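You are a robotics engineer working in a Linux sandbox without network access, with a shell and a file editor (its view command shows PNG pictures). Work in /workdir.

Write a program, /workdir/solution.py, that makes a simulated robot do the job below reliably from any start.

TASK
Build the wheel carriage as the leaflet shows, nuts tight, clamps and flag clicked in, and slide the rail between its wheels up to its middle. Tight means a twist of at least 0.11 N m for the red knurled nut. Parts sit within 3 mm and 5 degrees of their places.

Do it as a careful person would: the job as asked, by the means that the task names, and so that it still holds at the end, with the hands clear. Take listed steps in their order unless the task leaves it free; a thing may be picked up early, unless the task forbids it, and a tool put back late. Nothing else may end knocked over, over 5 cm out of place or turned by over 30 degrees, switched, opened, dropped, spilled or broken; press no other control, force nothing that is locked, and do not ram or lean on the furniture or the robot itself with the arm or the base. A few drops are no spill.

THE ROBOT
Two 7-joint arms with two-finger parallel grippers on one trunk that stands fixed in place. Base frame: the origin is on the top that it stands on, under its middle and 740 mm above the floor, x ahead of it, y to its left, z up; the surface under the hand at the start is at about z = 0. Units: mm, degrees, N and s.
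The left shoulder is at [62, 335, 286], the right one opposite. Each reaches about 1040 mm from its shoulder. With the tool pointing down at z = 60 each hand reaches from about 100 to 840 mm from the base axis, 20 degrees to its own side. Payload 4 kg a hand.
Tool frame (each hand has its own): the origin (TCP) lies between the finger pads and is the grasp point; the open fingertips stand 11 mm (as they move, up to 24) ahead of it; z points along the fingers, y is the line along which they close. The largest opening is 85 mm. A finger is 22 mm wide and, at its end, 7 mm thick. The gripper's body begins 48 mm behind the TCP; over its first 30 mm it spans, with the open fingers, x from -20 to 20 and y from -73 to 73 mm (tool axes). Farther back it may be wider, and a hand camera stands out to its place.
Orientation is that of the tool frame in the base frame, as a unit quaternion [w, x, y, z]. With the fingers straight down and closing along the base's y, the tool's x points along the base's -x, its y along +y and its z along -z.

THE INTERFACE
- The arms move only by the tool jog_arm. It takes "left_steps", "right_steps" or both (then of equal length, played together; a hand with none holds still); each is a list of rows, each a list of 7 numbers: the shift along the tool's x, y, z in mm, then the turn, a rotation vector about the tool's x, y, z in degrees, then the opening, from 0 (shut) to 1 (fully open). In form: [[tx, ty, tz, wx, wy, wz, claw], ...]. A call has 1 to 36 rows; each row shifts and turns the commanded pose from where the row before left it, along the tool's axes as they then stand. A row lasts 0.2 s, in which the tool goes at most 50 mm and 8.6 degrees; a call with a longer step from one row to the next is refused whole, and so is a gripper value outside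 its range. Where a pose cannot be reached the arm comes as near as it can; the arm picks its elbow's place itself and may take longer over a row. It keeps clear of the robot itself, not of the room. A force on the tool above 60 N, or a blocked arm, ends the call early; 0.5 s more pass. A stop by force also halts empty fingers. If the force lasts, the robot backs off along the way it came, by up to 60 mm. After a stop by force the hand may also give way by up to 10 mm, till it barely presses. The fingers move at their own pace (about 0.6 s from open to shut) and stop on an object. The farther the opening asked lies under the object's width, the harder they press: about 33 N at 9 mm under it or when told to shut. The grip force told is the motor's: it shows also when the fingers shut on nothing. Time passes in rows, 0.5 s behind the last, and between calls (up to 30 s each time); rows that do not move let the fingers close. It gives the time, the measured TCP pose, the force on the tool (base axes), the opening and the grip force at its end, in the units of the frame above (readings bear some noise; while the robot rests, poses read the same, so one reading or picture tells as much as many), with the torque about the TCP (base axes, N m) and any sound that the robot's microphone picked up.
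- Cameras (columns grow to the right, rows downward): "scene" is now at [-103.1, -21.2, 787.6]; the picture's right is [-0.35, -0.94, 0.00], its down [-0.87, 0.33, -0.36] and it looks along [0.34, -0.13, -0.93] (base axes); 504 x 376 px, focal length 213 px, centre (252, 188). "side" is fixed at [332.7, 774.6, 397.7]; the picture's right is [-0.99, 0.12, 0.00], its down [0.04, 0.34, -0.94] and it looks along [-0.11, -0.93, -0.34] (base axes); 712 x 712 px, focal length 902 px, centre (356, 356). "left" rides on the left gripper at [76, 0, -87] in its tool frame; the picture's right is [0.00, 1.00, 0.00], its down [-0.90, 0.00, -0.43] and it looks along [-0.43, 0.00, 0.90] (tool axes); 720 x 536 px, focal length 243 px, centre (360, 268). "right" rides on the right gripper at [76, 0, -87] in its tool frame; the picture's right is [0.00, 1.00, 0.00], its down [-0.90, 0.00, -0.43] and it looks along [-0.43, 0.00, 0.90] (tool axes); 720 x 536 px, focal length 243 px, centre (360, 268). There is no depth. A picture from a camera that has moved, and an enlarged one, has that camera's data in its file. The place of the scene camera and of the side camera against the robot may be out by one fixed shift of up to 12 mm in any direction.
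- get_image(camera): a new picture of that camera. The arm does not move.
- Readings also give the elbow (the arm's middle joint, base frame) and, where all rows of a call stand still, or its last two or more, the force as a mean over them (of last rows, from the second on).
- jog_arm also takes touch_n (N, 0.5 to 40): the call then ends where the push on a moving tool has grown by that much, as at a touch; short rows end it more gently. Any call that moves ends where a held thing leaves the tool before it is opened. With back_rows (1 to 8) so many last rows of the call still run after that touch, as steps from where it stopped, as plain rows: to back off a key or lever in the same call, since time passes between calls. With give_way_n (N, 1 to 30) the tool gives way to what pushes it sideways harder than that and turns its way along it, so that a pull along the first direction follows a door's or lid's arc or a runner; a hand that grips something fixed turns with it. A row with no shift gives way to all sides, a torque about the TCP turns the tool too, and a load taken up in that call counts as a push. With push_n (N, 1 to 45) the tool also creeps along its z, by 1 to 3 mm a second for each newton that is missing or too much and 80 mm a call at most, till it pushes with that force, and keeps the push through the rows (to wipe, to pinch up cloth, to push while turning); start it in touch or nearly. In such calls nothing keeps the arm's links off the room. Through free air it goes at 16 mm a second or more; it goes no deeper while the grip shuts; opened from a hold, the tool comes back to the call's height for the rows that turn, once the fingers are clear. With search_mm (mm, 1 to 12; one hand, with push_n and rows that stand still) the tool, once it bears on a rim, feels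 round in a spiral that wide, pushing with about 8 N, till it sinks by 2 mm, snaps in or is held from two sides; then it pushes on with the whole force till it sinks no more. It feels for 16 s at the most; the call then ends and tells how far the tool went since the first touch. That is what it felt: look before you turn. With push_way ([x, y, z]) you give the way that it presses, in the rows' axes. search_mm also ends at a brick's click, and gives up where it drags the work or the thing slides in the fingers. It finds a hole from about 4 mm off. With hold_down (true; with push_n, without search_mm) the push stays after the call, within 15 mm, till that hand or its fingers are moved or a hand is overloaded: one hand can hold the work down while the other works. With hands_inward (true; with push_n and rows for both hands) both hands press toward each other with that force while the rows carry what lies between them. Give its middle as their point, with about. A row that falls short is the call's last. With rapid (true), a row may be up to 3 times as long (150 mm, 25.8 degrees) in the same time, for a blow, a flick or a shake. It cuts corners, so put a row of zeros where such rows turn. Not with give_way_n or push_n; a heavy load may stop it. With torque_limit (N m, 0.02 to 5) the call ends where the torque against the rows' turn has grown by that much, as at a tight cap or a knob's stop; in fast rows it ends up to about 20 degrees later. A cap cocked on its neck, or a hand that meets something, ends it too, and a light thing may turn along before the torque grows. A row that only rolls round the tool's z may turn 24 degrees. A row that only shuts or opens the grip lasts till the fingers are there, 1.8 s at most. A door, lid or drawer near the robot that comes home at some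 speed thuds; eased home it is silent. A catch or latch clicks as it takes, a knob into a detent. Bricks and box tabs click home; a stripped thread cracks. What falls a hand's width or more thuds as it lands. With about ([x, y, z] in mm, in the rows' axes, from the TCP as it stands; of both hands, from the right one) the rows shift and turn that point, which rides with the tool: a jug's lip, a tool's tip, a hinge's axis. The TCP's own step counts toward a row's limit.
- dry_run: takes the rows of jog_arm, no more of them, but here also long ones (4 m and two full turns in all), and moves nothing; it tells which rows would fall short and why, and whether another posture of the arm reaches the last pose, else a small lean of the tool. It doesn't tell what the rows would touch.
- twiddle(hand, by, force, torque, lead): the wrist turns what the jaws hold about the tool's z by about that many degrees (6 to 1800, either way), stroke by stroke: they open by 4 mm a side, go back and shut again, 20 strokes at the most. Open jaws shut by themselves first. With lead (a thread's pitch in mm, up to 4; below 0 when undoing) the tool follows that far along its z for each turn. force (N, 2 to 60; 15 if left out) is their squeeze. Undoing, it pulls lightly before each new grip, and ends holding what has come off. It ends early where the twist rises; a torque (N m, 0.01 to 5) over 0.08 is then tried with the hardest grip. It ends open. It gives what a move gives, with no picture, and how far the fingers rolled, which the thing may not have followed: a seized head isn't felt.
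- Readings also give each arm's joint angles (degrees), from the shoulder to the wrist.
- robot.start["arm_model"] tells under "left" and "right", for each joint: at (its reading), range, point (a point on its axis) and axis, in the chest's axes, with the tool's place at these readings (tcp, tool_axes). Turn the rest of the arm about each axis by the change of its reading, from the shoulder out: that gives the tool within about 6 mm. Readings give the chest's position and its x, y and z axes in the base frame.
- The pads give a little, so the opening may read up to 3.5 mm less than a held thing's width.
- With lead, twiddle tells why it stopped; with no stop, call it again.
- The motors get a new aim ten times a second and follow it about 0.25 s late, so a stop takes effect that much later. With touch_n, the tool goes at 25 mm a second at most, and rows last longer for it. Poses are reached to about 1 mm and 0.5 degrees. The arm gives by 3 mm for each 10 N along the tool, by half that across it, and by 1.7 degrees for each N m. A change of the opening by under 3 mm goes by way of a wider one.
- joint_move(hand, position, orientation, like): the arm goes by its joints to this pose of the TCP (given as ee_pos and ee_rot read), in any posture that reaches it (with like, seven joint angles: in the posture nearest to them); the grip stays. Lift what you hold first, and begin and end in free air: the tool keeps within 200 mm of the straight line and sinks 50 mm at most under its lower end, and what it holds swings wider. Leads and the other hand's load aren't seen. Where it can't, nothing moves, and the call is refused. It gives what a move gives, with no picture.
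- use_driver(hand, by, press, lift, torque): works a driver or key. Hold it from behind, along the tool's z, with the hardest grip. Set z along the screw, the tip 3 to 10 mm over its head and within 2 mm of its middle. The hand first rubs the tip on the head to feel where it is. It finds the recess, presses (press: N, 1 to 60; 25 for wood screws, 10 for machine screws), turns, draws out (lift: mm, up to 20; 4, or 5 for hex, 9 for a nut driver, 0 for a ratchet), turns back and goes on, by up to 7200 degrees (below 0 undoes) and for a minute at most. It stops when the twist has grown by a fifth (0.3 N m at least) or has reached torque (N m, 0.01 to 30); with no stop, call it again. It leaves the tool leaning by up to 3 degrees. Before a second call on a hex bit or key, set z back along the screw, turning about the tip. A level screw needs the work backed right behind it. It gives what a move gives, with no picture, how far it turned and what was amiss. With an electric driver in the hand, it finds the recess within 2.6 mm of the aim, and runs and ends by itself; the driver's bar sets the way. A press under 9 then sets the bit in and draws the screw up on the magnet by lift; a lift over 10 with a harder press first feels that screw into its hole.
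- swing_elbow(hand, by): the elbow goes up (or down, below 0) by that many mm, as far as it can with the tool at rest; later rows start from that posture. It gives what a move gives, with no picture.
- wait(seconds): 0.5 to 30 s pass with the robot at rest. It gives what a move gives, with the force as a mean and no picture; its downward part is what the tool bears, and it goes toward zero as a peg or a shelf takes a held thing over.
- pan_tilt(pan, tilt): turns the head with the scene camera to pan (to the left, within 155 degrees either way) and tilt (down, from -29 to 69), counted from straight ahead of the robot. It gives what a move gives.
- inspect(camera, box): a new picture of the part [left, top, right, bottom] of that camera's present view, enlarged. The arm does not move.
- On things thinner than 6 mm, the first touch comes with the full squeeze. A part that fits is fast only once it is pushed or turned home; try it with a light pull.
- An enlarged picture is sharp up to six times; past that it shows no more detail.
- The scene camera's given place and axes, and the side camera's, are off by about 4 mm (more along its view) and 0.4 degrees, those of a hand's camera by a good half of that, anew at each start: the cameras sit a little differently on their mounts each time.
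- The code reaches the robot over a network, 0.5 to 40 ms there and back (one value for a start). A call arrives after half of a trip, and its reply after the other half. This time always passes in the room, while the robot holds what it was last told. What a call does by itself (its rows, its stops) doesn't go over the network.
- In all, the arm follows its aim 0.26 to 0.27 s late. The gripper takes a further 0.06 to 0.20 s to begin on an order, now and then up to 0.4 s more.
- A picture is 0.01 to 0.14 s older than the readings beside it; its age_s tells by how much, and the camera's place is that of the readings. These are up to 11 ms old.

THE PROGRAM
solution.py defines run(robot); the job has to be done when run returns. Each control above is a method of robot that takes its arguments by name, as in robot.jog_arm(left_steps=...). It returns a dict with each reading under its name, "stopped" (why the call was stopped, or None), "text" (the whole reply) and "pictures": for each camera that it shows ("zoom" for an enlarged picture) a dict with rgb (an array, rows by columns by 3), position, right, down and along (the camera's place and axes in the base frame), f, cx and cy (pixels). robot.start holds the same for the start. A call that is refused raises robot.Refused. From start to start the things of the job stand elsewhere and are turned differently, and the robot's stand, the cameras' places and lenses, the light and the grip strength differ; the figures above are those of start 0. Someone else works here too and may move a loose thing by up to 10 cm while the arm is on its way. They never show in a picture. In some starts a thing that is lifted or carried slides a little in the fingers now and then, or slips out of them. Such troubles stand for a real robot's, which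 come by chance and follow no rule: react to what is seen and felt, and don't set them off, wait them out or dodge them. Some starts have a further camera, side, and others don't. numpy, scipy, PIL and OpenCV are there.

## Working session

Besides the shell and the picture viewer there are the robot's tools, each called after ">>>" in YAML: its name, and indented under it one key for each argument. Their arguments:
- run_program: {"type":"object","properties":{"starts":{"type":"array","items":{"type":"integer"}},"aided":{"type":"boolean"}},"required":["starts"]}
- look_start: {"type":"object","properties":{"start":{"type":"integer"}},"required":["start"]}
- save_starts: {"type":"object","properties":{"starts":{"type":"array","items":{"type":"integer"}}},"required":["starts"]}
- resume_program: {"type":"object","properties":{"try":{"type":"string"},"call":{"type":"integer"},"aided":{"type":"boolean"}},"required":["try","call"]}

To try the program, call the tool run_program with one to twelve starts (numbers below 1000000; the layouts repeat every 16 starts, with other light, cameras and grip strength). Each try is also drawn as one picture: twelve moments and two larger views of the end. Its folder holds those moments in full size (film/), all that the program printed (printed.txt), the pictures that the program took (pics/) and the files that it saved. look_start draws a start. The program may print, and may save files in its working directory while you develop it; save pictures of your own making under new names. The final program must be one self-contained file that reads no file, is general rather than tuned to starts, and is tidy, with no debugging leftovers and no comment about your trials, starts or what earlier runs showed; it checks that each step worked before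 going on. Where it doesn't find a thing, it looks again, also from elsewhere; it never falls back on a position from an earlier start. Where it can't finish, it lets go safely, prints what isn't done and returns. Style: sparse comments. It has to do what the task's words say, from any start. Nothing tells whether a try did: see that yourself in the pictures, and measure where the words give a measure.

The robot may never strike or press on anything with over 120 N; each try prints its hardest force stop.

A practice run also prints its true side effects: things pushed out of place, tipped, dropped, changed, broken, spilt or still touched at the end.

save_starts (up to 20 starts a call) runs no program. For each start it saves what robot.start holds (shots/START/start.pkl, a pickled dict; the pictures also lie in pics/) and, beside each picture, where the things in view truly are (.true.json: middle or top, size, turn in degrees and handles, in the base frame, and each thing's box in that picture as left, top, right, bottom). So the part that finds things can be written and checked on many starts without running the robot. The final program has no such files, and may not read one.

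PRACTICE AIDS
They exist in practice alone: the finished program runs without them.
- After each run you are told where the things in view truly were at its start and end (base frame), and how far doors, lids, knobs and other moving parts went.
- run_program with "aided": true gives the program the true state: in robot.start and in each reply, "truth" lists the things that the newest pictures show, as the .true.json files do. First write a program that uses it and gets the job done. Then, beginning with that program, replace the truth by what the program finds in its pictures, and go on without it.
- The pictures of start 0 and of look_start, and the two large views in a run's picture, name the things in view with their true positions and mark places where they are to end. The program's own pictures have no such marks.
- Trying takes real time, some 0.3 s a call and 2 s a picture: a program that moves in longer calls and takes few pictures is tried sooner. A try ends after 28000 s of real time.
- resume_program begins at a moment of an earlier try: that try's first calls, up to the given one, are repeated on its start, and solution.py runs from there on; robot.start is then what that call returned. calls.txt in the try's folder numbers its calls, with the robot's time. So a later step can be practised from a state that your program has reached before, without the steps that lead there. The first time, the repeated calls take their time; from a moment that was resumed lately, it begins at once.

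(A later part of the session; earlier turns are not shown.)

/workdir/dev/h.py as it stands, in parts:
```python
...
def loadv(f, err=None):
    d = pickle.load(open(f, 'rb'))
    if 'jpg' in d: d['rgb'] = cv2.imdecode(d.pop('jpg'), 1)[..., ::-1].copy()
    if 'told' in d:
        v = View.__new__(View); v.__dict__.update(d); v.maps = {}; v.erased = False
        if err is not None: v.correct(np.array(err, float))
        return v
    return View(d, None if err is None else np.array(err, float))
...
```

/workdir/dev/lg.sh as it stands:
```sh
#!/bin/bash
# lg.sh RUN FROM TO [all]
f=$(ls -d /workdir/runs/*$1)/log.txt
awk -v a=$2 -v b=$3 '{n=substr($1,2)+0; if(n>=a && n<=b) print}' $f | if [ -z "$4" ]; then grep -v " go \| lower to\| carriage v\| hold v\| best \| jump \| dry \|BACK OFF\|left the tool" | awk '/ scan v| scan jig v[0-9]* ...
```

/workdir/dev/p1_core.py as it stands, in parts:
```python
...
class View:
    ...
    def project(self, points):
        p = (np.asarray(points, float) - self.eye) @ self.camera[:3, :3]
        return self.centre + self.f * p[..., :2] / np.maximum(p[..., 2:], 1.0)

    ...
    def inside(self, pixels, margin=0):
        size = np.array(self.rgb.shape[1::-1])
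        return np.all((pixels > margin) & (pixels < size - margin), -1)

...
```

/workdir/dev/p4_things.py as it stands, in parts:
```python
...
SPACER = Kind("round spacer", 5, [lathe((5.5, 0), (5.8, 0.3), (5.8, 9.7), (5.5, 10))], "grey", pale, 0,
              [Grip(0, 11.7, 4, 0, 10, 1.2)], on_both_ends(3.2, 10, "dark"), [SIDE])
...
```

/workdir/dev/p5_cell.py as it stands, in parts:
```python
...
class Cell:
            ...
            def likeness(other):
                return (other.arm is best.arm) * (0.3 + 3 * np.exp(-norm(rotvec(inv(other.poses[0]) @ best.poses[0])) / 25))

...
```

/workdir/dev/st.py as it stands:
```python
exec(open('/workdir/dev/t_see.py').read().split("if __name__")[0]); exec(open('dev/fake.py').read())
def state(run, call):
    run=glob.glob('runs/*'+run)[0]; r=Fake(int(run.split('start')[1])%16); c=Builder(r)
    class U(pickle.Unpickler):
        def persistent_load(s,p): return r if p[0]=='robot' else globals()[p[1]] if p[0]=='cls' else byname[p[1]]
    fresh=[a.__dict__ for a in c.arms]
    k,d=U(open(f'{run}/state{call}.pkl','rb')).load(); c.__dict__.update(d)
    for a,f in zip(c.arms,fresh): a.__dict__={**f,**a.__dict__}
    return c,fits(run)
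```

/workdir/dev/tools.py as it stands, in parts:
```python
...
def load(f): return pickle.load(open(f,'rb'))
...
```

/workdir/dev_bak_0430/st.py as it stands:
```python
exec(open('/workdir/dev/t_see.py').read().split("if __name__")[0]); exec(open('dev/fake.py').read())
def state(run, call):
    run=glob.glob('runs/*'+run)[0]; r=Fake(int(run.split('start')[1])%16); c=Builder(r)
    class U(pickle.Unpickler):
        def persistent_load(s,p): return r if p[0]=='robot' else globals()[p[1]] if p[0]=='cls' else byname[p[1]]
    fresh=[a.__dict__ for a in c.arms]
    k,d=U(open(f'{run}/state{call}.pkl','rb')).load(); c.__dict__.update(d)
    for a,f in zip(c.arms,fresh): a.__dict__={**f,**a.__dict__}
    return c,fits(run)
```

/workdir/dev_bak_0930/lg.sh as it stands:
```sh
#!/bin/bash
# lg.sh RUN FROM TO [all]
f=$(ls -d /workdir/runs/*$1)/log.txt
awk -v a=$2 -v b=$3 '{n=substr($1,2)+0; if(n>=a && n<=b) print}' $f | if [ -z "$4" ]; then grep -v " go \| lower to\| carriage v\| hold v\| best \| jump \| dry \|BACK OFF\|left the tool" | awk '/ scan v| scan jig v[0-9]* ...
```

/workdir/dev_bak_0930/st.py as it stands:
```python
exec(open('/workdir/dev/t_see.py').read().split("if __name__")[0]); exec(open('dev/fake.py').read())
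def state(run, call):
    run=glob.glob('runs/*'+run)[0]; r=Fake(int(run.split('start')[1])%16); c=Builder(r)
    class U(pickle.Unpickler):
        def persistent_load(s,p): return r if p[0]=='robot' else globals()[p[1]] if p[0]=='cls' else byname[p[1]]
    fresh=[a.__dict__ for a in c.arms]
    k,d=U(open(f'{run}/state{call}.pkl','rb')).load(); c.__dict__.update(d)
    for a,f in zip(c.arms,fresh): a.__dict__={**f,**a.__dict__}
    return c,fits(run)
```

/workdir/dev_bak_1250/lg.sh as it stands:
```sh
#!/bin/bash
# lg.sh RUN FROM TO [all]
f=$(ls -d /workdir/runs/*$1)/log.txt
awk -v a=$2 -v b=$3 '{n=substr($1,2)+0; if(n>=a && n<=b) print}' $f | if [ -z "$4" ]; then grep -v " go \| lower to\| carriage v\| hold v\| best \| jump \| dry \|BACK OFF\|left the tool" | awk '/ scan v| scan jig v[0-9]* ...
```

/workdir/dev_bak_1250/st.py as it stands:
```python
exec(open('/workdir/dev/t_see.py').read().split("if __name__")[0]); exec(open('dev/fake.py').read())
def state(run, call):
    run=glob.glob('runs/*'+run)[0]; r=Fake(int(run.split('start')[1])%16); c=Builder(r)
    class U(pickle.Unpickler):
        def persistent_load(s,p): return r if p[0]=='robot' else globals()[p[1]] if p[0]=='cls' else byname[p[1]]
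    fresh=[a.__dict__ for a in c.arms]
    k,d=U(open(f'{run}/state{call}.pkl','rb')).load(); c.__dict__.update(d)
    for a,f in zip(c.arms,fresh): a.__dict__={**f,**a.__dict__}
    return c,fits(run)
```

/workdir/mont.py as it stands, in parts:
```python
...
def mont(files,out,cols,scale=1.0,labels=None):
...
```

>>> run_program:
  starts: [0,1,3,4,5,6,7,8,10,12,13,15]

```text
start 0: the program ran to its end; ended at 1146 s after 760 calls; force stops 0; side effects: none; picture: runs/042_start0/film.png
truly, at the start (base frame, mm): round spacer middle [105.0, -145.0, 5.0], turned -13.0 degrees; guide wheel middle [204.0, 130.0, 5.0], turned 12.0 degrees; round spacer middle [368.0, -171.0, 5.0], turned -142.0 degrees; round spacer middle [150.0, 101.0, 5.0], turned -128.0 degrees; guide wheel middle [302.0, 150.0, 5.0], turned -77.0 degrees; round spacer middle [221.0, -101.0, 5.0], turned 37.0 degrees; guide wheel middle [197.0, 193.0, 5.0], turned -104.0 degrees; round spacer middle [298.0, 272.0, 5.0], turned -90.0 degrees; hex spacer middle [136.0, 154.0, 5.0], turned -16.0 degrees; top plate middle [267.0, -190.0, 18.0], turned -87.0 degrees; slotted rail middle [391.0, 28.0, 10.0], turned -95.0 degrees; red knurled nut middle [153.0, -44.0, 6.0], turned -106.0 degrees; red knurled nut middle [133.0, -90.0, 6.0], turned 38.0 degrees; red knurled nut middle [160.0, -203.0, 6.0], turned -102.0 degrees; belt clamp middle [254.0, -256.0, 16.0], turned -87.0 degrees; belt clamp middle [256.0, -291.0, 16.0], turned -87.0 degrees
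truly, at the end (base frame, mm): round spacer middle [95.0, -260.0, 6.0], turned 38.0 degrees; guide wheel middle [224.0, 10.0, 31.0], turned 10.0 degrees; round spacer middle [266.0, 31.0, 21.0], turned 97.0 degrees; round spacer middle [266.0, -13.0, 21.0], turned -129.0 degrees; guide wheel middle [266.0, -13.0, 31.0], turned -174.0 degrees; round spacer middle [224.0, 10.0, 41.0], turned 55.0 degrees; guide wheel middle [266.0, 31.0, 31.0], turned -76.0 degrees; round spacer middle [450.0, 91.0, 5.0], turned 177.0 degrees; hex spacer middle [224.0, 10.0, 21.0], turned -30.0 degrees; top plate middle [267.0, -190.0, 18.0], turned -87.0 degrees; slotted rail middle [391.0, 28.0, 10.0], turned -95.0 degrees; red knurled nut middle [153.0, -44.0, 6.0], turned -106.0 degrees; red knurled nut middle [133.0, -90.0, 6.0], turned 38.0 degrees; red knurled nut middle [160.0, -203.0, 6.0], turned -102.0 degrees; belt clamp middle [254.0, -256.0, 16.0], turned -87.0 degrees; belt clamp middle [256.0, -291.0, 16.0], turned -87.0 degrees
FAILED 686 the round spacer cannot be reached
FAILED 749 the round spacer cannot be reached
760 calls 1146 s; real 1372 ['ped on its way: the held thing left the tool', 'the hex spacer slipped out of the fingers', 'ped on its way: the held thing left the tool', 'the round spacer slipped out of the fingers', 'ped on its way: the held thing left the tool', 'the round spacer slipped out of the fingers', 'ped on its way: the held thing left the tool', 'the guide wheel slipped out of the fingers']

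start 1: the program ran to its end; ended at 812 s after 574 calls; force stops 0; side effects: none; picture: runs/042_start1/film.png
truly, at the start (base frame, mm): round spacer middle [394.0, 139.0, 5.0], turned -9.0 degrees; guide wheel middle [269.0, 217.0, 5.0], turned -66.0 degrees; round spacer middle [236.0, 154.0, 5.0], turned -169.0 degrees; round spacer middle [342.0, 236.0, 5.0], turned 103.0 degrees; guide wheel middle [449.0, 207.0, 5.0], turned -67.0 degrees; round spacer middle [159.0, 256.0, 5.0], turned 151.0 degrees; guide wheel middle [202.0, 322.0, 5.0], turned -57.0 degrees; round spacer middle [117.0, 138.0, 5.0], turned 29.0 degrees; hex spacer middle [394.0, 33.0, 5.0], turned -174.0 degrees; top plate middle [422.0, -93.0, 18.0], turned -124.0 degrees; slotted rail middle [462.0, 75.0, 10.0], turned -89.0 degrees; red knurled nut middle [253.0, -51.0, 6.0], turned -58.0 degrees; red knurled nut middle [192.0, -3.0, 6.0], turned -105.0 degrees; red knurled nut middle [247.0, -98.0, 6.0], turned -124.0 degrees; belt clamp middle [372.0, -138.0, 16.0], turned -124.0 degrees; belt clamp middle [337.0, -163.0, 15.0], turned 50.0 degrees
truly, at the end (base frame, mm): round spacer middle [317.0, 39.0, 21.0], turned -39.0 degrees; guide wheel middle [317.0, 39.0, 31.0], turned -67.0 degrees; round spacer middle [275.0, 60.0, 41.0], turned 110.0 degrees; round spacer middle [317.0, 83.0, 21.0], turned -111.0 degrees; guide wheel middle [275.0, 61.0, 31.0], turned -67.0 degrees; round spacer middle [317.0, 82.0, 41.0], turned 178.0 degrees; guide wheel middle [317.0, 83.0, 31.0], turned -66.0 degrees; round spacer middle [317.0, 39.0, 41.0], turned -48.0 degrees; hex spacer middle [275.0, 60.0, 21.0], turned -150.0 degrees; top plate middle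 [422.0, -93.0, 18.0], turned -124.0 degrees; slotted rail middle [462.0, 75.0, 10.0], turned -89.0 degrees; red knurled nut middle [253.0, -51.0, 6.0], turned -58.0 degrees; red knurled nut middle [192.0, -3.0, 6.0], turned -105.0 degrees; red knurled nut middle [247.0, -98.0, 6.0], turned -124.0 degrees; belt clamp middle [372.0, -138.0, 16.0], turned -124.0 degrees; belt clamp middle [337.0, -163.0, 15.0], turned 50.0 degrees
574 calls 812 s; real 1034 ['ped on its way: the held thing left the tool', 'the hex spacer slipped out of the fingers', 'ped on its way: the held thing left the tool', 'the round spacer slipped out of the fingers', 'ped on its way: the held thing left the tool', 'the round spacer slipped out of the fingers', 'ped on its way: the held thing left the tool', 'the guide wheel slipped out of the fingers']

start 3: the program ran to its end; ended at 2909 s after 2415 calls; force stops 0; side effects: vc high on the floor; picture: runs/042_start3/film.png
truly, at the start (base frame, mm): round spacer middle [245.0, -48.0, 5.0], turned -144.0 degrees; guide wheel middle [267.0, -95.0, 5.0], turned 79.0 degrees; round spacer middle [247.0, -321.0, 5.0], turned -107.0 degrees; round spacer middle [270.0, -166.0, 5.0], turned -71.0 degrees; guide wheel middle [171.0, -202.0, 5.0], turned -27.0 degrees; round spacer middle [315.0, -403.0, 5.0], turned -143.0 degrees; guide wheel middle [129.0, -88.0, 5.0], turned -78.0 degrees; round spacer middle [371.0, -30.0, 5.0], turned 7.0 degrees; hex spacer middle [282.0, 64.0, 5.0], turned -64.0 degrees; top plate middle [453.0, -293.0, 18.0], turned -57.0 degrees; slotted rail middle [418.0, -134.0, 10.0], turned -49.0 degrees; red knurled nut middle [413.0, -371.0, 6.0], turned -53.0 degrees; red knurled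 nut middle [347.0, -422.0, 6.0], turned -78.0 degrees; red knurled nut middle [312.0, -473.0, 6.0], turned -22.0 degrees; belt clamp middle [475.0, -356.0, 16.0], turned -57.0 degrees; belt clamp middle [494.0, -386.0, 16.0], turned -57.0 degrees
truly, at the end (base frame, mm): round spacer middle [307.0, -214.0, 21.0], turned 108.0 degrees; guide wheel middle [339.0, -244.0, 31.0], turned 46.0 degrees; round spacer middle [-453.0, 1066.0, -734.0], turned -77.0 degrees; round spacer middle [339.0, -244.0, 21.0], turned -29.0 degrees; guide wheel middle [294.0, -258.0, 31.0], turned -29.0 degrees; round spacer middle [293.0, -258.0, 41.0], turned 33.0 degrees; guide wheel middle [308.0, -213.0, 31.0], turned -71.0 degrees; round spacer middle [355.0, -159.0, 6.0], turned -45.0 degrees; hex spacer middle [294.0, -258.0, 21.0], turned 135.0 degrees; top plate middle [453.0, -293.0, 18.0], turned -57.0 degrees; slotted rail middle [418.0, -134.0, 10.0], turned -49.0 degrees; red knurled nut middle [413.0, -371.0, 6.0], turned -53.0 degrees; red knurled nut middle [347.0, -422.0, 6.0], turned -78.0 degrees; red knurled nut middle [312.0, -473.0, 6.0], turned -22.0 degrees; belt clamp middle [475.0, -356.0, 16.0], turned -57.0 degrees; belt clamp middle [494.0, -386.0, 16.0], turned -57.0 degrees
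FAILED 1667 no round spacer is to be found
FAILED 2407 no round spacer is to be found
2415 calls 2909 s; real 3765 ['ped on its way: the held thing left the tool', 'the hex spacer slipped out of the fingers', 'the round spacer is not between the fingers', 'ped on its way: the held thing left the tool', 'the round spacer slipped out of the fingers', 'ped on its way: the held thing left the tool', 'the round spacer slipped out of the fingers', 'ped on its way: the held thing left the tool']

start 4: the program ran to its end; ended at 749 s after 580 calls; force stops 0; side effects: none; picture: runs/042_start4/film.png
truly, at the start (base frame, mm): round spacer middle [267.0, -327.0, 5.0], turned 108.0 degrees; guide wheel middle [402.0, -134.0, 5.0], turned -60.0 degrees; round spacer middle [170.0, -61.0, 5.0], turned -84.0 degrees; round spacer middle [271.0, -199.0, 5.0], turned 150.0 degrees; guide wheel middle [328.0, -137.0, 5.0], turned -24.0 degrees; round spacer middle [377.0, 37.0, 5.0], turned -128.0 degrees; guide wheel middle [241.0, -57.0, 5.0], turned -48.0 degrees; round spacer middle [309.0, -207.0, 5.0], turned -101.0 degrees; hex spacer middle [512.0, -210.0, 5.0], turned -136.0 degrees; top plate middle [591.0, -333.0, 18.0], turned -33.0 degrees; slotted rail middle [476.0, -112.0, 10.0], turned -43.0 degrees; red knurled nut middle [380.0, -448.0, 6.0], turned -177.0 degrees; red knurled nut middle [418.0, -466.0, 6.0], turned -22.0 degrees; red knurled nut middle [551.0, -437.0, 6.0], turned -56.0 degrees; belt clamp middle [637.0, -382.0, 16.0], turned -33.0 degrees; belt clamp middle [666.0, -402.0, 16.0], turned -33.0 degrees
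truly, at the end (base frame, mm): round spacer middle [413.0, -249.0, 21.0], turned 63.0 degrees; guide wheel middle [399.0, -293.0, 31.0], turned -63.0 degrees; round spacer middle [413.0, -248.0, 41.0], turned -88.0 degrees; round spacer middle [399.0, -293.0, 41.0], turned -156.0 degrees; guide wheel middle [445.0, -280.0, 31.0], turned -139.0 degrees; round spacer middle [444.0, -280.0, 41.0], turned 15.0 degrees; guide wheel middle [413.0, -248.0, 31.0], turned -116.0 degrees; round spacer middle [445.0, -280.0, 21.0], turned -164.0 degrees; hex spacer middle [399.0, -294.0, 21.0], turned -105.0 degrees; top plate middle [591.0, -333.0, 18.0], turned -33.0 degrees; slotted rail middle [476.0, -112.0, 10.0], turned -43.0 degrees; red knurled nut middle [380.0, -448.0, 6.0], turned -177.0 degrees; red knurled nut middle [418.0, -466.0, 6.0], turned -22.0 degrees; red knurled nut middle [551.0, -437.0, 6.0], turned -56.0 degrees; belt clamp middle [637.0, -382.0, 16.0], turned -33.0 degrees; belt clamp middle [666.0, -402.0, 16.0], turned -33.0 degrees
580 calls 749 s; real 1005 ['ped on its way: the held thing left the tool', 'the hex spacer slipped out of the fingers', 'ped on its way: the held thing left the tool', 'the round spacer slipped out of the fingers', 'ped on its way: the held thing left the tool', 'the round spacer slipped out of the fingers', 'ped on its way: the held thing left the tool', 'the guide wheel slipped out of the fingers']

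start 5: the program ran to its end; ended at 1645 s after 1273 calls; force stops 0; side effects: none; picture: runs/042_start5/film.png
truly, at the start (base frame, mm): round spacer middle [249.0, -119.0, 5.0], turned 30.0 degrees; guide wheel middle [191.0, 176.0, 5.0], turned -64.0 degrees; round spacer middle [233.0, -158.0, 5.0], turned 78.0 degrees; round spacer middle [115.0, -74.0, 5.0], turned 162.0 degrees; guide wheel middle [256.0, 113.0, 5.0], turned -74.0 degrees; round spacer middle [88.0, 63.0, 5.0], turned -20.0 degrees; guide wheel middle [293.0, 179.0, 5.0], turned -37.0 degrees; round spacer middle [312.0, 90.0, 5.0], turned 87.0 degrees; hex spacer middle [125.0, 24.0, 5.0], turned -48.0 degrees; top plate middle [337.0, -178.0, 18.0], turned -99.0 degrees; slotted rail middle [359.0, 62.0, 10.0], turned -81.0 degrees; red knurled nut middle [68.0, -33.0, 6.0], turned -106.0 degrees; red knurled nut middle [103.0, -129.0, 6.0], turned -90.0 degrees; red knurled nut middle [172.0, -89.0, 6.0], turned -80.0 degrees; belt clamp middle [311.0, -239.0, 16.0], turned -99.0 degrees; belt clamp middle [306.0, -274.0, 16.0], turned -99.0 degrees
truly, at the end (base frame, mm): round spacer middle [444.0, -172.0, 5.0], turned 81.0 degrees; guide wheel middle [267.0, -13.0, 31.0], turned -61.0 degrees; round spacer middle [267.0, -13.0, 41.0], turned 87.0 degrees; round spacer middle [267.0, 31.0, 21.0], turned 162.0 degrees; guide wheel middle [225.0, 10.0, 31.0], turned -78.0 degrees; round spacer middle [225.0, 10.0, 41.0], turned -24.0 degrees; guide wheel middle [267.0, 31.0, 31.0], turned -30.0 degrees; round spacer middle [267.0, -13.0, 21.0], turned 153.0 degrees; hex spacer middle [225.0, 10.0, 21.0], turned -30.0 degrees; top plate middle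 [337.0, -178.0, 18.0], turned -99.0 degrees; slotted rail middle [359.0, 62.0, 10.0], turned -81.0 degrees; red knurled nut middle [68.0, -33.0, 6.0], turned -106.0 degrees; red knurled nut middle [103.0, -129.0, 6.0], turned -90.0 degrees; red knurled nut middle [172.0, -89.0, 6.0], turned -80.0 degrees; belt clamp middle [311.0, -239.0, 16.0], turned -99.0 degrees; belt clamp middle [306.0, -274.0, 16.0], turned -99.0 degrees
FAILED 1265 no round spacer is to be found
1273 calls 1645 s; real 2038 ['ped on its way: the held thing left the tool', 'the hex spacer slipped out of the fingers', 'd not close on the hex spacer as they should', 'ped on its way: the held thing left the tool', 'the round spacer slipped out of the fingers', 'ped on its way: the held thing left the tool', 'the round spacer slipped out of the fingers', 'ped on its way: the held thing left the tool']

start 6: the program ran to its end; ended at 2273 s after 1884 calls; force stops 0; side effects: none; picture: runs/042_start6/film.png
truly, at the start (base frame, mm): round spacer middle [265.0, -49.0, 5.0], turned 110.0 degrees; guide wheel middle [319.0, -151.0, 5.0], turned -171.0 degrees; round spacer middle [519.0, -218.0, 5.0], turned 11.0 degrees; round spacer middle [107.0, -94.0, 5.0], turned -51.0 degrees; guide wheel middle [254.0, -137.0, 5.0], turned 147.0 degrees; round spacer middle [90.0, -172.0, 5.0], turned -26.0 degrees; guide wheel middle [231.0, -91.0, 5.0], turned -45.0 degrees; round spacer middle [432.0, -254.0, 5.0], turned 153.0 degrees; hex spacer middle [252.0, -234.0, 5.0], turned -166.0 degrees; top plate middle [496.0, -410.0, 18.0], turned -29.0 degrees; slotted rail middle [415.0, -145.0, 10.0], turned -50.0 degrees; red knurled nut middle [228.0, -445.0, 6.0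], turned 39.0 degrees; red knurled nut middle [374.0, -393.0, 6.0], turned -75.0 degrees; red knurled nut middle [312.0, -438.0, 6.0], turned -83.0 degrees; belt clamp middle [545.0, -456.0, 16.0], turned -29.0 degrees; belt clamp middle [576.0, -473.0, 16.0], turned -29.0 degrees
truly, at the end (base frame, mm): round spacer middle [342.0, -249.0, 21.0], turned 125.0 degrees; guide wheel middle [328.0, -293.0, 31.0], turned -175.0 degrees; round spacer middle [468.0, -221.0, 25.0], turned 18.0 degrees; round spacer middle [328.0, -293.0, 41.0], turned -50.0 degrees; guide wheel middle [373.0, -279.0, 31.0], turned 156.0 degrees; round spacer middle [373.0, -280.0, 41.0], turned -157.0 degrees; guide wheel middle [343.0, -249.0, 31.0], turned -13.0 degrees; round spacer middle [373.0, -279.0, 21.0], turned 78.0 degrees; hex spacer middle [328.0, -293.0, 21.0], turned -165.0 degrees; top plate middle [496.0, -410.0, 18.0], turned -29.0 degrees; slotted rail middle [415.0, -145.0, 10.0], turned -49.0 degrees; red knurled nut middle [228.0, -445.0, 6.0], turned 39.0 degrees; red knurled nut middle [374.0, -393.0, 6.0], turned -75.0 degrees; red knurled nut middle [312.0, -438.0, 6.0], turned -83.0 degrees; belt clamp middle [545.0, -456.0, 16.0], turned -29.0 degrees; belt clamp middle [576.0, -473.0, 16.0], turned -29.0 degrees
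FAILED 1876 no round spacer is to be found
1884 calls 2273 s; real 2828 ['ped on its way: the held thing left the tool', 'the hex spacer slipped out of the fingers', 'ped on its way: the held thing left the tool', 'the round spacer slipped out of the fingers', 'ped on its way: the held thing left the tool', 'the guide wheel slipped out of the fingers', 'ped on its way: the held thing left the tool', 'the guide wheel slipped out of the fingers']

start 7: the program ran to its end; ended at 843 s after 661 calls; force stops 0; side effects: none; picture: runs/042_start7/film.png
truly, at the start (base frame, mm): round spacer middle [457.0, -346.0, 5.0], turned 21.0 degrees; guide wheel middle [251.0, -242.0, 5.0], turned -44.0 degrees; round spacer middle [274.0, -332.0, 5.0], turned 163.0 degrees; round spacer middle [422.0, -160.0, 5.0], turned 37.0 degrees; guide wheel middle [281.0, -87.0, 5.0], turned -73.0 degrees; round spacer middle [319.0, -151.0, 5.0], turned -112.0 degrees; guide wheel middle [204.0, -62.0, 5.0], turned -32.0 degrees; round spacer middle [361.0, -10.0, 5.0], turned -157.0 degrees; hex spacer middle [298.0, -307.0, 5.0], turned -59.0 degrees; top plate middle [535.0, -286.0, 18.0], turned -61.0 degrees; slotted rail middle [489.0, -106.0, 10.0], turned -41.0 degrees; red knurled nut middle [383.0, -411.0, 6.0], turned -67.0 degrees; red knurled nut middle [352.0, -371.0, 6.0], turned -13.0 degrees; red knurled nut middle [462.0, -510.0, 6.0], turned -49.0 degrees; belt clamp middle [553.0, -350.0, 16.0], turned -61.0 degrees; belt clamp middle [569.0, -381.0, 16.0], turned -61.0 degrees
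truly, at the end (base frame, mm): round spacer middle [378.0, -213.0, 21.0], turned 22.0 degrees; guide wheel middle [364.0, -259.0, 31.0], turned -43.0 degrees; round spacer middle [364.0, -259.0, 41.0], turned 161.0 degrees; round spacer middle [408.0, -244.0, 41.0], turned 38.0 degrees; guide wheel middle [409.0, -244.0, 31.0], turned -82.0 degrees; round spacer middle [409.0, -244.0, 21.0], turned -82.0 degrees; guide wheel middle [378.0, -214.0, 31.0], turned -27.0 degrees; round spacer middle [377.0, -213.0, 41.0], turned 175.0 degrees; hex spacer middle [364.0, -259.0, 21.0], turned -45.0 degrees; top plate middle [535.0, -286.0, 18.0], turned -61.0 degrees; slotted rail middle [489.0, -106.0, 10.0], turned -41.0 degrees; red knurled nut middle [383.0, -411.0, 6.0], turned -67.0 degrees; red knurled nut middle [352.0, -371.0, 6.0], turned -13.0 degrees; red knurled nut middle [462.0, -510.0, 6.0], turned -49.0 degrees; belt clamp middle [553.0, -350.0, 16.0], turned -61.0 degrees; belt clamp middle [569.0, -381.0, 16.0], turned -61.0 degrees
661 calls 844 s; real 1120 ['ped on its way: the held thing left the tool', 'the hex spacer slipped out of the fingers', 'ped on its way: the held thing left the tool', 'the round spacer slipped out of the fingers', 'ped on its way: the held thing left the tool', 'the round spacer slipped out of the fingers', 'not close on the round spacer as they should', 'ped on its way: the held thing left the tool']

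start 8: the program ran to its end; ended at 742 s after 571 calls; force stops 0; side effects: none; picture: runs/042_start8/film.png
truly, at the start (base frame, mm): round spacer middle [390.0, 188.0, 5.0], turned -100.0 degrees; guide wheel middle [218.0, 168.0, 5.0], turned 149.0 degrees; round spacer middle [352.0, 8.0, 5.0], turned -62.0 degrees; round spacer middle [311.0, 214.0, 5.0], turned -20.0 degrees; guide wheel middle [323.0, 172.0, 5.0], turned -57.0 degrees; round spacer middle [154.0, 140.0, 5.0], turned 67.0 degrees; guide wheel middle [373.0, 248.0, 5.0], turned -60.0 degrees; round spacer middle [444.0, 273.0, 5.0], turned 169.0 degrees; hex spacer middle [382.0, 57.0, 5.0], turned 11.0 degrees; top plate middle [277.0, -187.0, 18.0], turned -88.0 degrees; slotted rail middle [434.0, 61.0, 10.0], turned -93.0 degrees; red knurled nut middle [216.0, -98.0, 6.0], turned -83.0 degrees; red knurled nut middle [161.0, -26.0, 6.0], turned -61.0 degrees; red knurled nut middle [184.0, -137.0, 6.0], turned -80.0 degrees; belt clamp middle [263.0, -253.0, 16.0], turned -88.0 degrees; belt clamp middle [264.0, -288.0, 16.0], turned -88.0 degrees
truly, at the end (base frame, mm): round spacer middle [266.0, -12.0, 41.0], turned 111.0 degrees; guide wheel middle [224.0, 10.0, 31.0], turned 158.0 degrees; round spacer middle [265.0, -12.0, 21.0], turned -94.0 degrees; round spacer middle [224.0, 11.0, 41.0], turned 29.0 degrees; guide wheel middle [265.0, -13.0, 31.0], turned 134.0 degrees; round spacer middle [266.0, 32.0, 21.0], turned 68.0 degrees; guide wheel middle [266.0, 32.0, 31.0], turned -56.0 degrees; round spacer middle [265.0, 32.0, 41.0], turned -144.0 degrees; hex spacer middle [224.0, 10.0, 21.0], turned 31.0 degrees; top plate middle [277.0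, -187.0, 18.0], turned -88.0 degrees; slotted rail middle [434.0, 61.0, 10.0], turned -93.0 degrees; red knurled nut middle [216.0, -98.0, 6.0], turned -83.0 degrees; red knurled nut middle [161.0, -26.0, 6.0], turned -61.0 degrees; red knurled nut middle [184.0, -137.0, 6.0], turned -80.0 degrees; belt clamp middle [263.0, -253.0, 16.0], turned -88.0 degrees; belt clamp middle [264.0, -288.0, 16.0], turned -88.0 degrees
571 calls 742 s; real 947 ['ped on its way: the held thing left the tool', 'the hex spacer slipped out of the fingers', 'ped on its way: the held thing left the tool', 'the round spacer slipped out of the fingers', 'ped on its way: the held thing left the tool', 'the round spacer slipped out of the fingers', 'ped on its way: the held thing left the tool', 'the guide wheel slipped out of the fingers']

start 10: the program ran to its end; ended at 589 s after 471 calls; force stops 0; side effects: none; picture: runs/042_start10/film.png
truly, at the start (base frame, mm): round spacer middle [198.0, -154.0, 5.0], turned -8.0 degrees; guide wheel middle [183.0, -85.0, 5.0], turned -80.0 degrees; round spacer middle [353.0, -103.0, 5.0], turned 144.0 degrees; round spacer middle [168.0, -283.0, 5.0], turned -165.0 degrees; guide wheel middle [261.0, -57.0, 5.0], turned -63.0 degrees; round spacer middle [420.0, -156.0, 5.0], turned -56.0 degrees; guide wheel middle [176.0, -17.0, 5.0], turned -82.0 degrees; round spacer middle [271.0, 92.0, 5.0], turned 28.0 degrees; hex spacer middle [220.0, 23.0, 5.0], turned 144.0 degrees; top plate middle [500.0, -222.0, 18.0], turned -52.0 degrees; slotted rail middle [408.0, -55.0, 10.0], turned -39.0 degrees; red knurled nut middle [379.0, -275.0, 6.0], turned -71.0 degrees; red knurled nut middle [443.0, -318.0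, 6.0], turned -24.0 degrees; red knurled nut middle [475.0, -382.0, 6.0], turned -10.0 degrees; belt clamp middle [527.0, -283.0, 16.0], turned -52.0 degrees; belt clamp middle [549.0, -310.0, 16.0], turned -52.0 degrees
truly, at the end (base frame, mm): round spacer middle [307.0, -143.0, 21.0], turned 124.0 degrees; guide wheel middle [338.0, -174.0, 31.0], turned -60.0 degrees; round spacer middle [338.0, -174.0, 21.0], turned 65.0 degrees; round spacer middle [338.0, -174.0, 41.0], turned 99.0 degrees; guide wheel middle [293.0, -187.0, 31.0], turned -66.0 degrees; round spacer middle [293.0, -187.0, 41.0], turned -35.0 degrees; guide wheel middle [307.0, -143.0, 31.0], turned -76.0 degrees; round spacer middle [307.0, -142.0, 41.0], turned -68.0 degrees; hex spacer middle [293.0, -187.0, 21.0], turned 135.0 degrees; top plate middle [500.0, -222.0, 18.0], turned -52.0 degrees; slotted rail middle [408.0, -55.0, 10.0], turned -39.0 degrees; red knurled nut middle [379.0, -275.0, 6.0], turned -71.0 degrees; red knurled nut middle [443.0, -318.0, 6.0], turned -24.0 degrees; red knurled nut middle [475.0, -382.0, 6.0], turned -10.0 degrees; belt clamp middle [527.0, -283.0, 16.0], turned -52.0 degrees; belt clamp middle [549.0, -310.0, 16.0], turned -52.0 degrees
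471 calls 589 s; real 825 ['ped on its way: the held thing left the tool', 'the hex spacer slipped out of the fingers', 'ped on its way: the held thing left the tool', 'the round spacer slipped out of the fingers', 'ped on its way: the held thing left the tool', 'the round spacer slipped out of the fingers', 'ped on its way: the held thing left the tool', 'the guide wheel slipped out of the fingers']

start 12: the program ran to its end; ended at 1752 s after 1406 calls; force stops 0; side effects: none; picture: runs/042_start12/film.png
truly, at the start (base frame, mm): round spacer middle [444.0, -392.0, 5.0], turned 106.0 degrees; guide wheel middle [162.0, -175.0, 5.0], turned -6.0 degrees; round spacer middle [321.0, -147.0, 5.0], turned 161.0 degrees; round spacer middle [357.0, -167.0, 5.0], turned -99.0 degrees; guide wheel middle [129.0, -68.0, 5.0], turned -138.0 degrees; round spacer middle [336.0, -14.0, 5.0], turned -169.0 degrees; guide wheel middle [208.0, -87.0, 5.0], turned -71.0 degrees; round spacer middle [165.0, -104.0, 5.0], turned 23.0 degrees; hex spacer middle [90.0, -1.0, 5.0], turned -150.0 degrees; top plate middle [472.0, -252.0, 18.0], turned -36.0 degrees; slotted rail middle [284.0, -40.0, 10.0], turned -39.0 degrees; red knurled nut middle [256.0, -380.0, 6.0], turned -43.0 degrees; red knurled nut middle [333.0, -291.0, 6.0], turned -51.0 degrees; red knurled nut middle [285.0, -361.0, 6.0], turned -45.0 degrees; belt clamp middle [515.0, -303.0, 16.0], turned -36.0 degrees; belt clamp middle [581.0, -345.0, 10.0], turned 37.0 degrees
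truly, at the end (base frame, mm): round spacer middle [302.0, -210.0, 41.0], turned 105.0 degrees; guide wheel middle [257.0, -223.0, 31.0], turned -1.0 degrees; round spacer middle [303.0, -210.0, 21.0], turned 115.0 degrees; round spacer middle [272.0, -179.0, 21.0], turned 165.0 degrees; guide wheel middle [272.0, -179.0, 31.0], turned -113.0 degrees; round spacer middle [325.0, -69.0, 25.0], turned 179.0 degrees; guide wheel middle [303.0, -210.0, 31.0], turned -20.0 degrees; round spacer middle [257.0, -224.0, 41.0], turned 93.0 degrees; hex spacer middle [258.0, -224.0, 21.0], turned -165.0 degrees; top plate middle [472.0, -252.0, 18.0], turned -36.0 degrees; slotted rail middle [284.0, -40.0, 10.0], turned -39.0 degrees; red knurled nut middle [256.0, -380.0, 6.0], turned -43.0 degrees; red knurled nut middle [333.0, -291.0, 6.0], turned -51.0 degrees; red knurled nut middle [285.0, -361.0, 6.0], turned -45.0 degrees; belt clamp middle [515.0, -303.0, 16.0], turned -36.0 degrees; belt clamp middle [581.0, -345.0, 10.0], turned 37.0 degrees
FAILED 1398 no round spacer is to be found
1406 calls 1752 s; real 2280 ['ped on its way: the held thing left the tool', 'the hex spacer slipped out of the fingers', 'ped on its way: the held thing left the tool', 'the round spacer slipped out of the fingers', 'ped on its way: the held thing left the tool', 'the round spacer slipped out of the fingers', '; the commanded pose is now the measured one', 'ped on its way: the held thing left the tool']

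start 13: the program ran to its end; ended at 1237 s after 880 calls; force stops 0; side effects: none; picture: runs/042_start13/film.png
truly, at the start (base frame, mm): round spacer middle [185.0, 275.0, 5.0], turned 139.0 degrees; guide wheel middle [302.0, -53.0, 5.0], turned 81.0 degrees; round spacer middle [115.0, -158.0, 5.0], turned 81.0 degrees; round spacer middle [80.0, 208.0, 5.0], turned -112.0 degrees; guide wheel middle [189.0, 146.0, 5.0], turned -116.0 degrees; round spacer middle [348.0, -61.0, 5.0], turned 14.0 degrees; guide wheel middle [329.0, 220.0, 5.0], turned -72.0 degrees; round spacer middle [262.0, -128.0, 5.0], turned 66.0 degrees; hex spacer middle [245.0, 99.0, 5.0], turned 151.0 degrees; top plate middle [219.0, -227.0, 18.0], turned -99.0 degrees; slotted rail middle [331.0, 83.0, 10.0], turned -93.0 degrees; red knurled nut middle [47.0, -181.0, 6.0], turned 144.0 degrees; red knurled nut middle [103.0, -92.0, 6.0], turned -64.0 degrees; red knurled nut middle [91.0, -192.0, 6.0], turned -108.0 degrees; belt clamp middle [192.0, -289.0, 16.0], turned -99.0 degrees; belt clamp middle [187.0, -324.0, 16.0], turned -99.0 degrees
truly, at the end (base frame, mm): round spacer middle [215.0, -18.0, 41.0], turned 170.0 degrees; guide wheel middle [174.0, -40.0, 31.0], turned 87.0 degrees; round spacer middle [215.0, -17.0, 21.0], turned 147.0 degrees; round spacer middle [174.0, -40.0, 41.0], turned -112.0 degrees; guide wheel middle [215.0, -62.0, 31.0], turned 172.0 degrees; round spacer middle [216.0, -62.0, 41.0], turned 171.0 degrees; guide wheel middle [215.0, -18.0, 31.0], turned 50.0 degrees; round spacer middle [216.0, -61.0, 21.0], turned 34.0 degrees; hex spacer middle [174.0, -40.0, 21.0], turned 150.0 degrees; top plate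 middle [219.0, -227.0, 18.0], turned -99.0 degrees; slotted rail middle [331.0, 83.0, 10.0], turned -93.0 degrees; red knurled nut middle [47.0, -181.0, 6.0], turned 144.0 degrees; red knurled nut middle [103.0, -92.0, 6.0], turned -64.0 degrees; red knurled nut middle [91.0, -192.0, 6.0], turned -108.0 degrees; belt clamp middle [192.0, -289.0, 16.0], turned -99.0 degrees; belt clamp middle [187.0, -324.0, 16.0], turned -99.0 degrees
880 calls 1237 s; real 1528 ['ped on its way: the held thing left the tool', 'the hex spacer slipped out of the fingers', 'ped on its way: the held thing left the tool', 'the round spacer slipped out of the fingers', 'not close on the round spacer as they should', 'ped on its way: the held thing left the tool', 'the round spacer slipped out of the fingers', 'ped on its way: the held thing left the tool']

start 15: the program ran to its end; ended at 1489 s after 1053 calls; force stops 0; side effects: none; picture: runs/042_start15/film.png
truly, at the start (base frame, mm): round spacer middle [375.0, -1.0, 5.0], turned -12.0 degrees; guide wheel middle [420.0, 297.0, 5.0], turned 32.0 degrees; round spacer middle [375.0, 333.0, 5.0], turned -62.0 degrees; round spacer middle [367.0, 283.0, 5.0], turned -127.0 degrees; guide wheel middle [461.0, 192.0, 5.0], turned -111.0 degrees; round spacer middle [587.0, 277.0, 5.0], turned -10.0 degrees; guide wheel middle [537.0, 265.0, 5.0], turned -170.0 degrees; round spacer middle [583.0, 376.0, 5.0], turned -41.0 degrees; hex spacer middle [243.0, 305.0, 5.0], turned 155.0 degrees; top plate middle [259.0, 54.0, 18.0], turned -156.0 degrees; slotted rail middle [487.0, 125.0, 10.0], turned -122.0 degrees; red knurled nut middle [165.0, 195.0, 6.0], turned -152.0 degrees; red knurled nut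 middle [216.0, 154.0, 6.0], turned -154.0 degrees; red knurled nut middle [122.0, 124.0, 6.0], turned -128.0 degrees; belt clamp middle [193.0, 42.0, 16.0], turned -156.0 degrees; belt clamp middle [161.0, 28.0, 16.0], turned -156.0 degrees
truly, at the end (base frame, mm): round spacer middle [353.0, 189.0, 21.0], turned -78.0 degrees; guide wheel middle [322.0, 157.0, 31.0], turned 68.0 degrees; round spacer middle [322.0, 157.0, 21.0], turned 133.0 degrees; round spacer middle [353.0, 188.0, 41.0], turned 79.0 degrees; guide wheel middle [308.0, 202.0, 31.0], turned -104.0 degrees; round spacer middle [308.0, 202.0, 41.0], turned -12.0 degrees; guide wheel middle [353.0, 189.0, 31.0], turned -167.0 degrees; round spacer middle [322.0, 157.0, 41.0], turned -40.0 degrees; hex spacer middle [308.0, 202.0, 21.0], turned 45.0 degrees; top plate middle [259.0, 54.0, 18.0], turned -156.0 degrees; slotted rail middle [487.0, 125.0, 10.0], turned -122.0 degrees; red knurled nut middle [165.0, 195.0, 6.0], turned -152.0 degrees; red knurled nut middle [216.0, 154.0, 6.0], turned -154.0 degrees; red knurled nut middle [122.0, 124.0, 6.0], turned -128.0 degrees; belt clamp middle [193.0, 42.0, 16.0], turned -156.0 degrees; belt clamp middle [161.0, 28.0, 16.0], turned -156.0 degrees
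1053 calls 1489 s; real 1829 ['ped on its way: the held thing left the tool', 'the hex spacer slipped out of the fingers', 'ped on its way: the held thing left the tool', 'the round spacer slipped out of the fingers', 'ped on its way: the held thing left the tool', 'the round spacer slipped out of the fingers', 'ped on its way: the held thing left the tool', 'the guide wheel slipped out of the fingers']
```

```bash
cd /workdir; grep -c DROP runs/042_*/log.txt | tr '\n' ' '; echo; grep -H "DRAW CLEAR\|WAY OUT\|FAILED" runs/042_*/log.txt | cut -c6-150; W=150 dev/lg.sh 042_start0 560 760 | grep -v "scan v" | head -40
```

```text
runs/042_start0/log.txt:8 runs/042_start1/log.txt:9 runs/042_start10/log.txt:9 runs/042_start12/log.txt:8 runs/042_start13/log.txt:9 runs/042_start15/log.txt:9 runs/042_start3/log.txt:8 runs/042_start4/log.txt:9 runs/042_start5/log.txt:9 runs/042_start6/log.txt:7 runs/042_start7/log.txt:9 runs/042_start8/log.txt:9 
042_start0/log.txt:[626 843s] DRAW CLEAR False spacer [  96.4 -256.4    7.3] tilt 90 yaw -46 sc 2.17
042_start0/log.txt:[642 869s] DRAW CLEAR False spacer [  95.5 -257.1    5.8] tilt 90 yaw -169 sc 2.06
042_start0/log.txt:[661 904s] DRAW CLEAR False spacer [  96.2 -256.9    6.6] tilt 90 yaw -34 sc 2.22
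042_start0/log.txt:[677 941s] DRAW CLEAR False spacer [  94.4 -259.9    7. ] tilt 90 yaw 131 sc 2.18
042_start0/log.txt:[686 962s] DRAW CLEAR False spacer [  94.2 -260.1    6.9] tilt 90 yaw 151 sc 2.19
042_start0/log.txt:[686 962s] FAILED STEP the round spacer cannot be reached
042_start0/log.txt:[694 981s] DRAW CLEAR False spacer [  94.4 -260.2    6.8] tilt 90 yaw -47 sc 2.20
042_start0/log.txt:[703 1007s] DRAW CLEAR False spacer [  94.4 -260.     6.9] tilt 90 yaw -48 sc 2.16
042_start0/log.txt:[713 1033s] DRAW CLEAR False spacer [  94.3 -260.1    6.6] tilt 90 yaw -45 sc 2.14
042_start0/log.txt:[723 1062s] DRAW CLEAR False spacer [  94.1 -260.4    6.3] tilt 90 yaw 138 sc 2.15
042_start0/log.txt:[739 1092s] DRAW CLEAR False spacer [  94.4 -260.2    6.7] tilt 90 yaw 150 sc 2.22
042_start0/log.txt:[749 1114s] DRAW CLEAR False spacer [  94.3 -260.3    6.6] tilt 90 yaw -24 sc 2.24
042_start0/log.txt:[749 1114s] FAILED STEP the round spacer cannot be reached
042_start1/log.txt:[418 575s] DRAW CLEAR True spacer [202.6 -40.6   5.8] tilt 90 yaw 69 sc 2.36
042_start12/log.txt:[184 275s] DRAW CLEAR True spacer [ 328.  -140.4    5.8] tilt 90 yaw -87 sc 2.25
042_start12/log.txt:[1398 1740s] FAILED STEP no round spacer is to be found
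042_start13/log.txt:[520 734s] DRAW CLEAR True spacer [ 160.6 -154.4    5.8] tilt 90 yaw -119 sc 2.35
042_start15/log.txt:[825 1131s] DRAW CLEAR True spacer [382.   81.3   6. ] tilt 90 yaw 68 sc 2.15
042_start15/log.txt:[855 1181s] DRAW CLEAR True spacer [345.7  66.    6.6] tilt 90 yaw 65 sc 2.10
042_start15/log.txt:[888 1247s] DRAW CLEAR True spacer [372.5  85.4   5.8] tilt 90 yaw -90 sc 2.16
042_start3/log.txt:[1010 1276s] DRAW CLEAR True spacer [ 353.8 -158.9    5.8] tilt 90 yaw 38 sc 2.28
042_start3/log.txt:[1667 2050s] FAILED STEP no round spacer is to be found
042_start3/log.txt:[2407 2896s] FAILED STEP no round spacer is to be found
042_start5/log.txt:[135 207s] DRAW CLEAR True spacer [146.6  28.9   6.8] tilt 90 yaw 114 sc 2.40
042_start5/log.txt:[1265 1629s] FAILED STEP no round spacer is to be found
042_start6/log.txt:[1876 2262s] FAILED STEP no round spacer is to be found
042_start7/log.txt:[275 367s] DRAW CLEAR True spacer [ 485.  -182.1    6.6] tilt 90 yaw -97 sc 2.14
[566 764s] scan jig v113 []
[573 779s] examine v115 True spacer [  95.9 -257.2    6.9] tilt 90 yaw -43 sc 2.20
[584 803s] TROUBLE the fingers did not close on the round spacer as they should
[589 812s] scan jig v117 []
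[626 843s] examine v134 True spacer [  96.4 -256.4    7.3] tilt 90 yaw -46 sc 2.17
[626 843s] DRAW CLEAR False spacer [  96.4 -256.4    7.3] tilt 90 yaw -46 sc 2.17
[626 843s] TROUBLE the round spacer cannot be reached
[631 854s] scan jig v135 []
[642 869s] examine v139 True spacer [  95.5 -257.1    5.8] tilt 90 yaw -169 sc 2.06
[642 869s] DRAW CLEAR False spacer [  95.5 -257.1    5.8] tilt 90 yaw -169 sc 2.06
[653 892s] TROUBLE the fingers did not close on the round spacer as they should
[661 904s] examine v142 True spacer [  96.2 -256.9    6.6] tilt 90 yaw -34 sc 2.22
[661 904s] DRAW CLEAR False spacer [  96.2 -256.9    6.6] tilt 90 yaw -34 sc 2.22
[668 922s] TROUBLE the fingers did not close on the round spacer as they should
[671 929s] swing_elbow right hand out of reach, approached as far as the arm can: row 1
[671 929s] SWING right [ 115.   24.   26.  139.    1.   54. -136.]
[677 941s] examine v145 True spacer [  94.4 -259.9    7. ] tilt 90 yaw 131 sc 2.18
[677 941s] DRAW CLEAR False spacer [  94.4 -259.9    7. ] tilt 90 yaw 131 sc 2.18
[677 941s] TROUBLE the round spacer cannot be reached
[686 962s] examine v147 True spacer [  94.2 -260.1    6.9] tilt 90 yaw 151 sc 2.19
[686 962s] DRAW CLEAR False spacer [  94.2 -260.1    6.9] tilt 90 yaw 151 sc 2.19
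[686 962s] TROUBLE the round spacer cannot be reached
[686 962s] FAILED STEP the round spacer cannot be reached
[686 962s] ===== g real 1205
[688 971s] ===== thread round spacer 2 real 1209
[694 981s] examine v149 True spacer [  94.4 -260.2    6.8] tilt 90 yaw -47 sc 2.20
[694 981s] DRAW CLEAR False spacer [  94.4 -260.2    6.8] tilt 90 yaw -47 sc 2.20
[694 981s] TROUBLE the round spacer cannot be reached
[703 1007s] examine v151 True spacer [  94.4 -260.     6.9] tilt 90 yaw -48 sc 2.16
[703 1007s] DRAW CLEAR False spacer [  94.4 -260.     6.9] tilt 90 yaw -48 sc 2.16
[703 1007s] TROUBLE the round spacer cannot be reached
[713 1033s] examine v153 True spacer [  94.3 -260.1    6.6] tilt 90 yaw -45 sc 2.14
[713 1033s] DRAW CLEAR False spacer [  94.3 -260.1    6.6] tilt 90 yaw -45 sc 2.14
[713 1033s] TROUBLE the round spacer cannot be reached
[723 1062s] examine v155 True spacer [  94.1 -260.4    6.3] tilt 90 yaw 138 sc 2.15
[723 1062s] DRAW CLEAR False spacer [  94.1 -260.4    6.3] tilt 90 yaw 138 sc 2.15
[731 1079s] TROUBLE the fingers did not close on the round spacer as they should
[739 1092s] examine v158 True spacer [  94.4 -260.2    6.7] tilt 90 yaw 150 sc 2.22
[739 1092s] DRAW CLEAR False spacer [  94.4 -260.2    6.7] tilt 90 yaw 150 sc 2.22
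[739 1092s] TROUBLE the round spacer cannot be reached
```

```bash
cd /workdir && cat > dev/t_miss.py <<'E'
exec(open('/workdir/dev/st.py').read())
ims=[];lab=[]
for run,p in (('042_start5',(444,-172,5)),('042_start3',(355,-159,6)),('042_start6',(468,-221,25)),('042_start12',(325,-69,25))):
    log=open(f'runs/{run}/log.txt').read().split('\n')
    fail=[int(l[1:].split()[0]) for l in log if 'FAILED' in l][0]
    drop=max(int(l[1:].split()[0]) for l in log if 'DROP' in l and int(l[1:].split()[0])<fail)
    print(run,drop,fail,[l[:100] for l in log if 'examine' in l and drop<int(l[1:].split()[0])<fail][:5])
    n=0
    for f in sorted(glob.glob(f'runs/{run}/v*.pkl')):
        d=pickle.load(open(f,'rb'))
        if not drop<d['call']<fail: continue
        v=loadv(f); u=v.project(np.array(p,float))
        if v.inside(u,50):
            x,y=u.astype(int); a=v.rgb[y-50:y+50,x-50:x+50]; b=np.uint8(255*v.likeness(SPACER)[y-50:y+50,x-50:x+50])
            ims.append(Image.fromarray(np.hstack([a,np.dstack([b]*3)]))); lab.append(run[4:]+' '+f[-8:-4]); n+=1
            if n==4: break
mont(ims,'v/a.png',4,2,labels=lab)
E
python3 dev/t_miss.py
```

```text
042_start5 559 1265 []
042_start3 894 1667 ['[946 1176s] examine v281 True spacer [ 330.5 -181.5    5.8] tilt 90 yaw -142 sc 2.30', '[1001 1250s] examine v300 True spacer [ 331.2 -181.5    5.8] tilt 90 yaw 38 sc 2.28', '[1051 1319s] examine v317 False spacer [ 353.8 -158.9    5.8] tilt 90 yaw 38 sc 2.28', '[1058 1325s] examine v320 False spacer [ 355.7 -159.8    5. ] tilt 0 yaw 0 sc 0.82', '[1073 1340s] examine v327 False spacer [ 356.5 -159.2    5. ] tilt 0 yaw 0 sc 0.76']
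042_start6 809 1876 ['[837 1034s] examine v214 False spacer [ 459.5 -212.6    5. ] tilt 0 yaw 0 sc 0.81', '[844 1039s] examine v217 True spacer [ 467.4 -232.1    5. ] tilt 0 yaw 0 sc 2.26', '[857 1057s] examine v220 False spacer [ 467.4 -232.1    5. ] tilt 0 yaw 0 sc 2.26', '[871 1077s] examine v224 False spacer [ 470.3 -222.3    5. ] tilt 0 yaw 0 sc 0.78', '[881 1093s] examine v226 True spacer [ 558.7 -309.1    5.8] tilt 90 yaw 20 sc 2.20']
042_start12 479 1398 ['[493 647s] examine v087 False spacer [321.5 -66.3   5. ] tilt 0 yaw 0 sc 0.84', '[500 653s] examine v090 False spacer [322.5 -72.6   5. ] tilt 0 yaw 0 sc 0.79', '[534 693s] examine v105 False spacer [335.8 -74.3   5. ] tilt 0 yaw 0 sc 0.82', '[544 708s] examine v107 True spacer [ 442.4 -393.4    5. ] tilt 0 yaw 0 sc 2.29', '[584 758s] examine v116 False spacer [320.2 -63.    5. ] tilt 0 yaw 0 sc 0.83']
```

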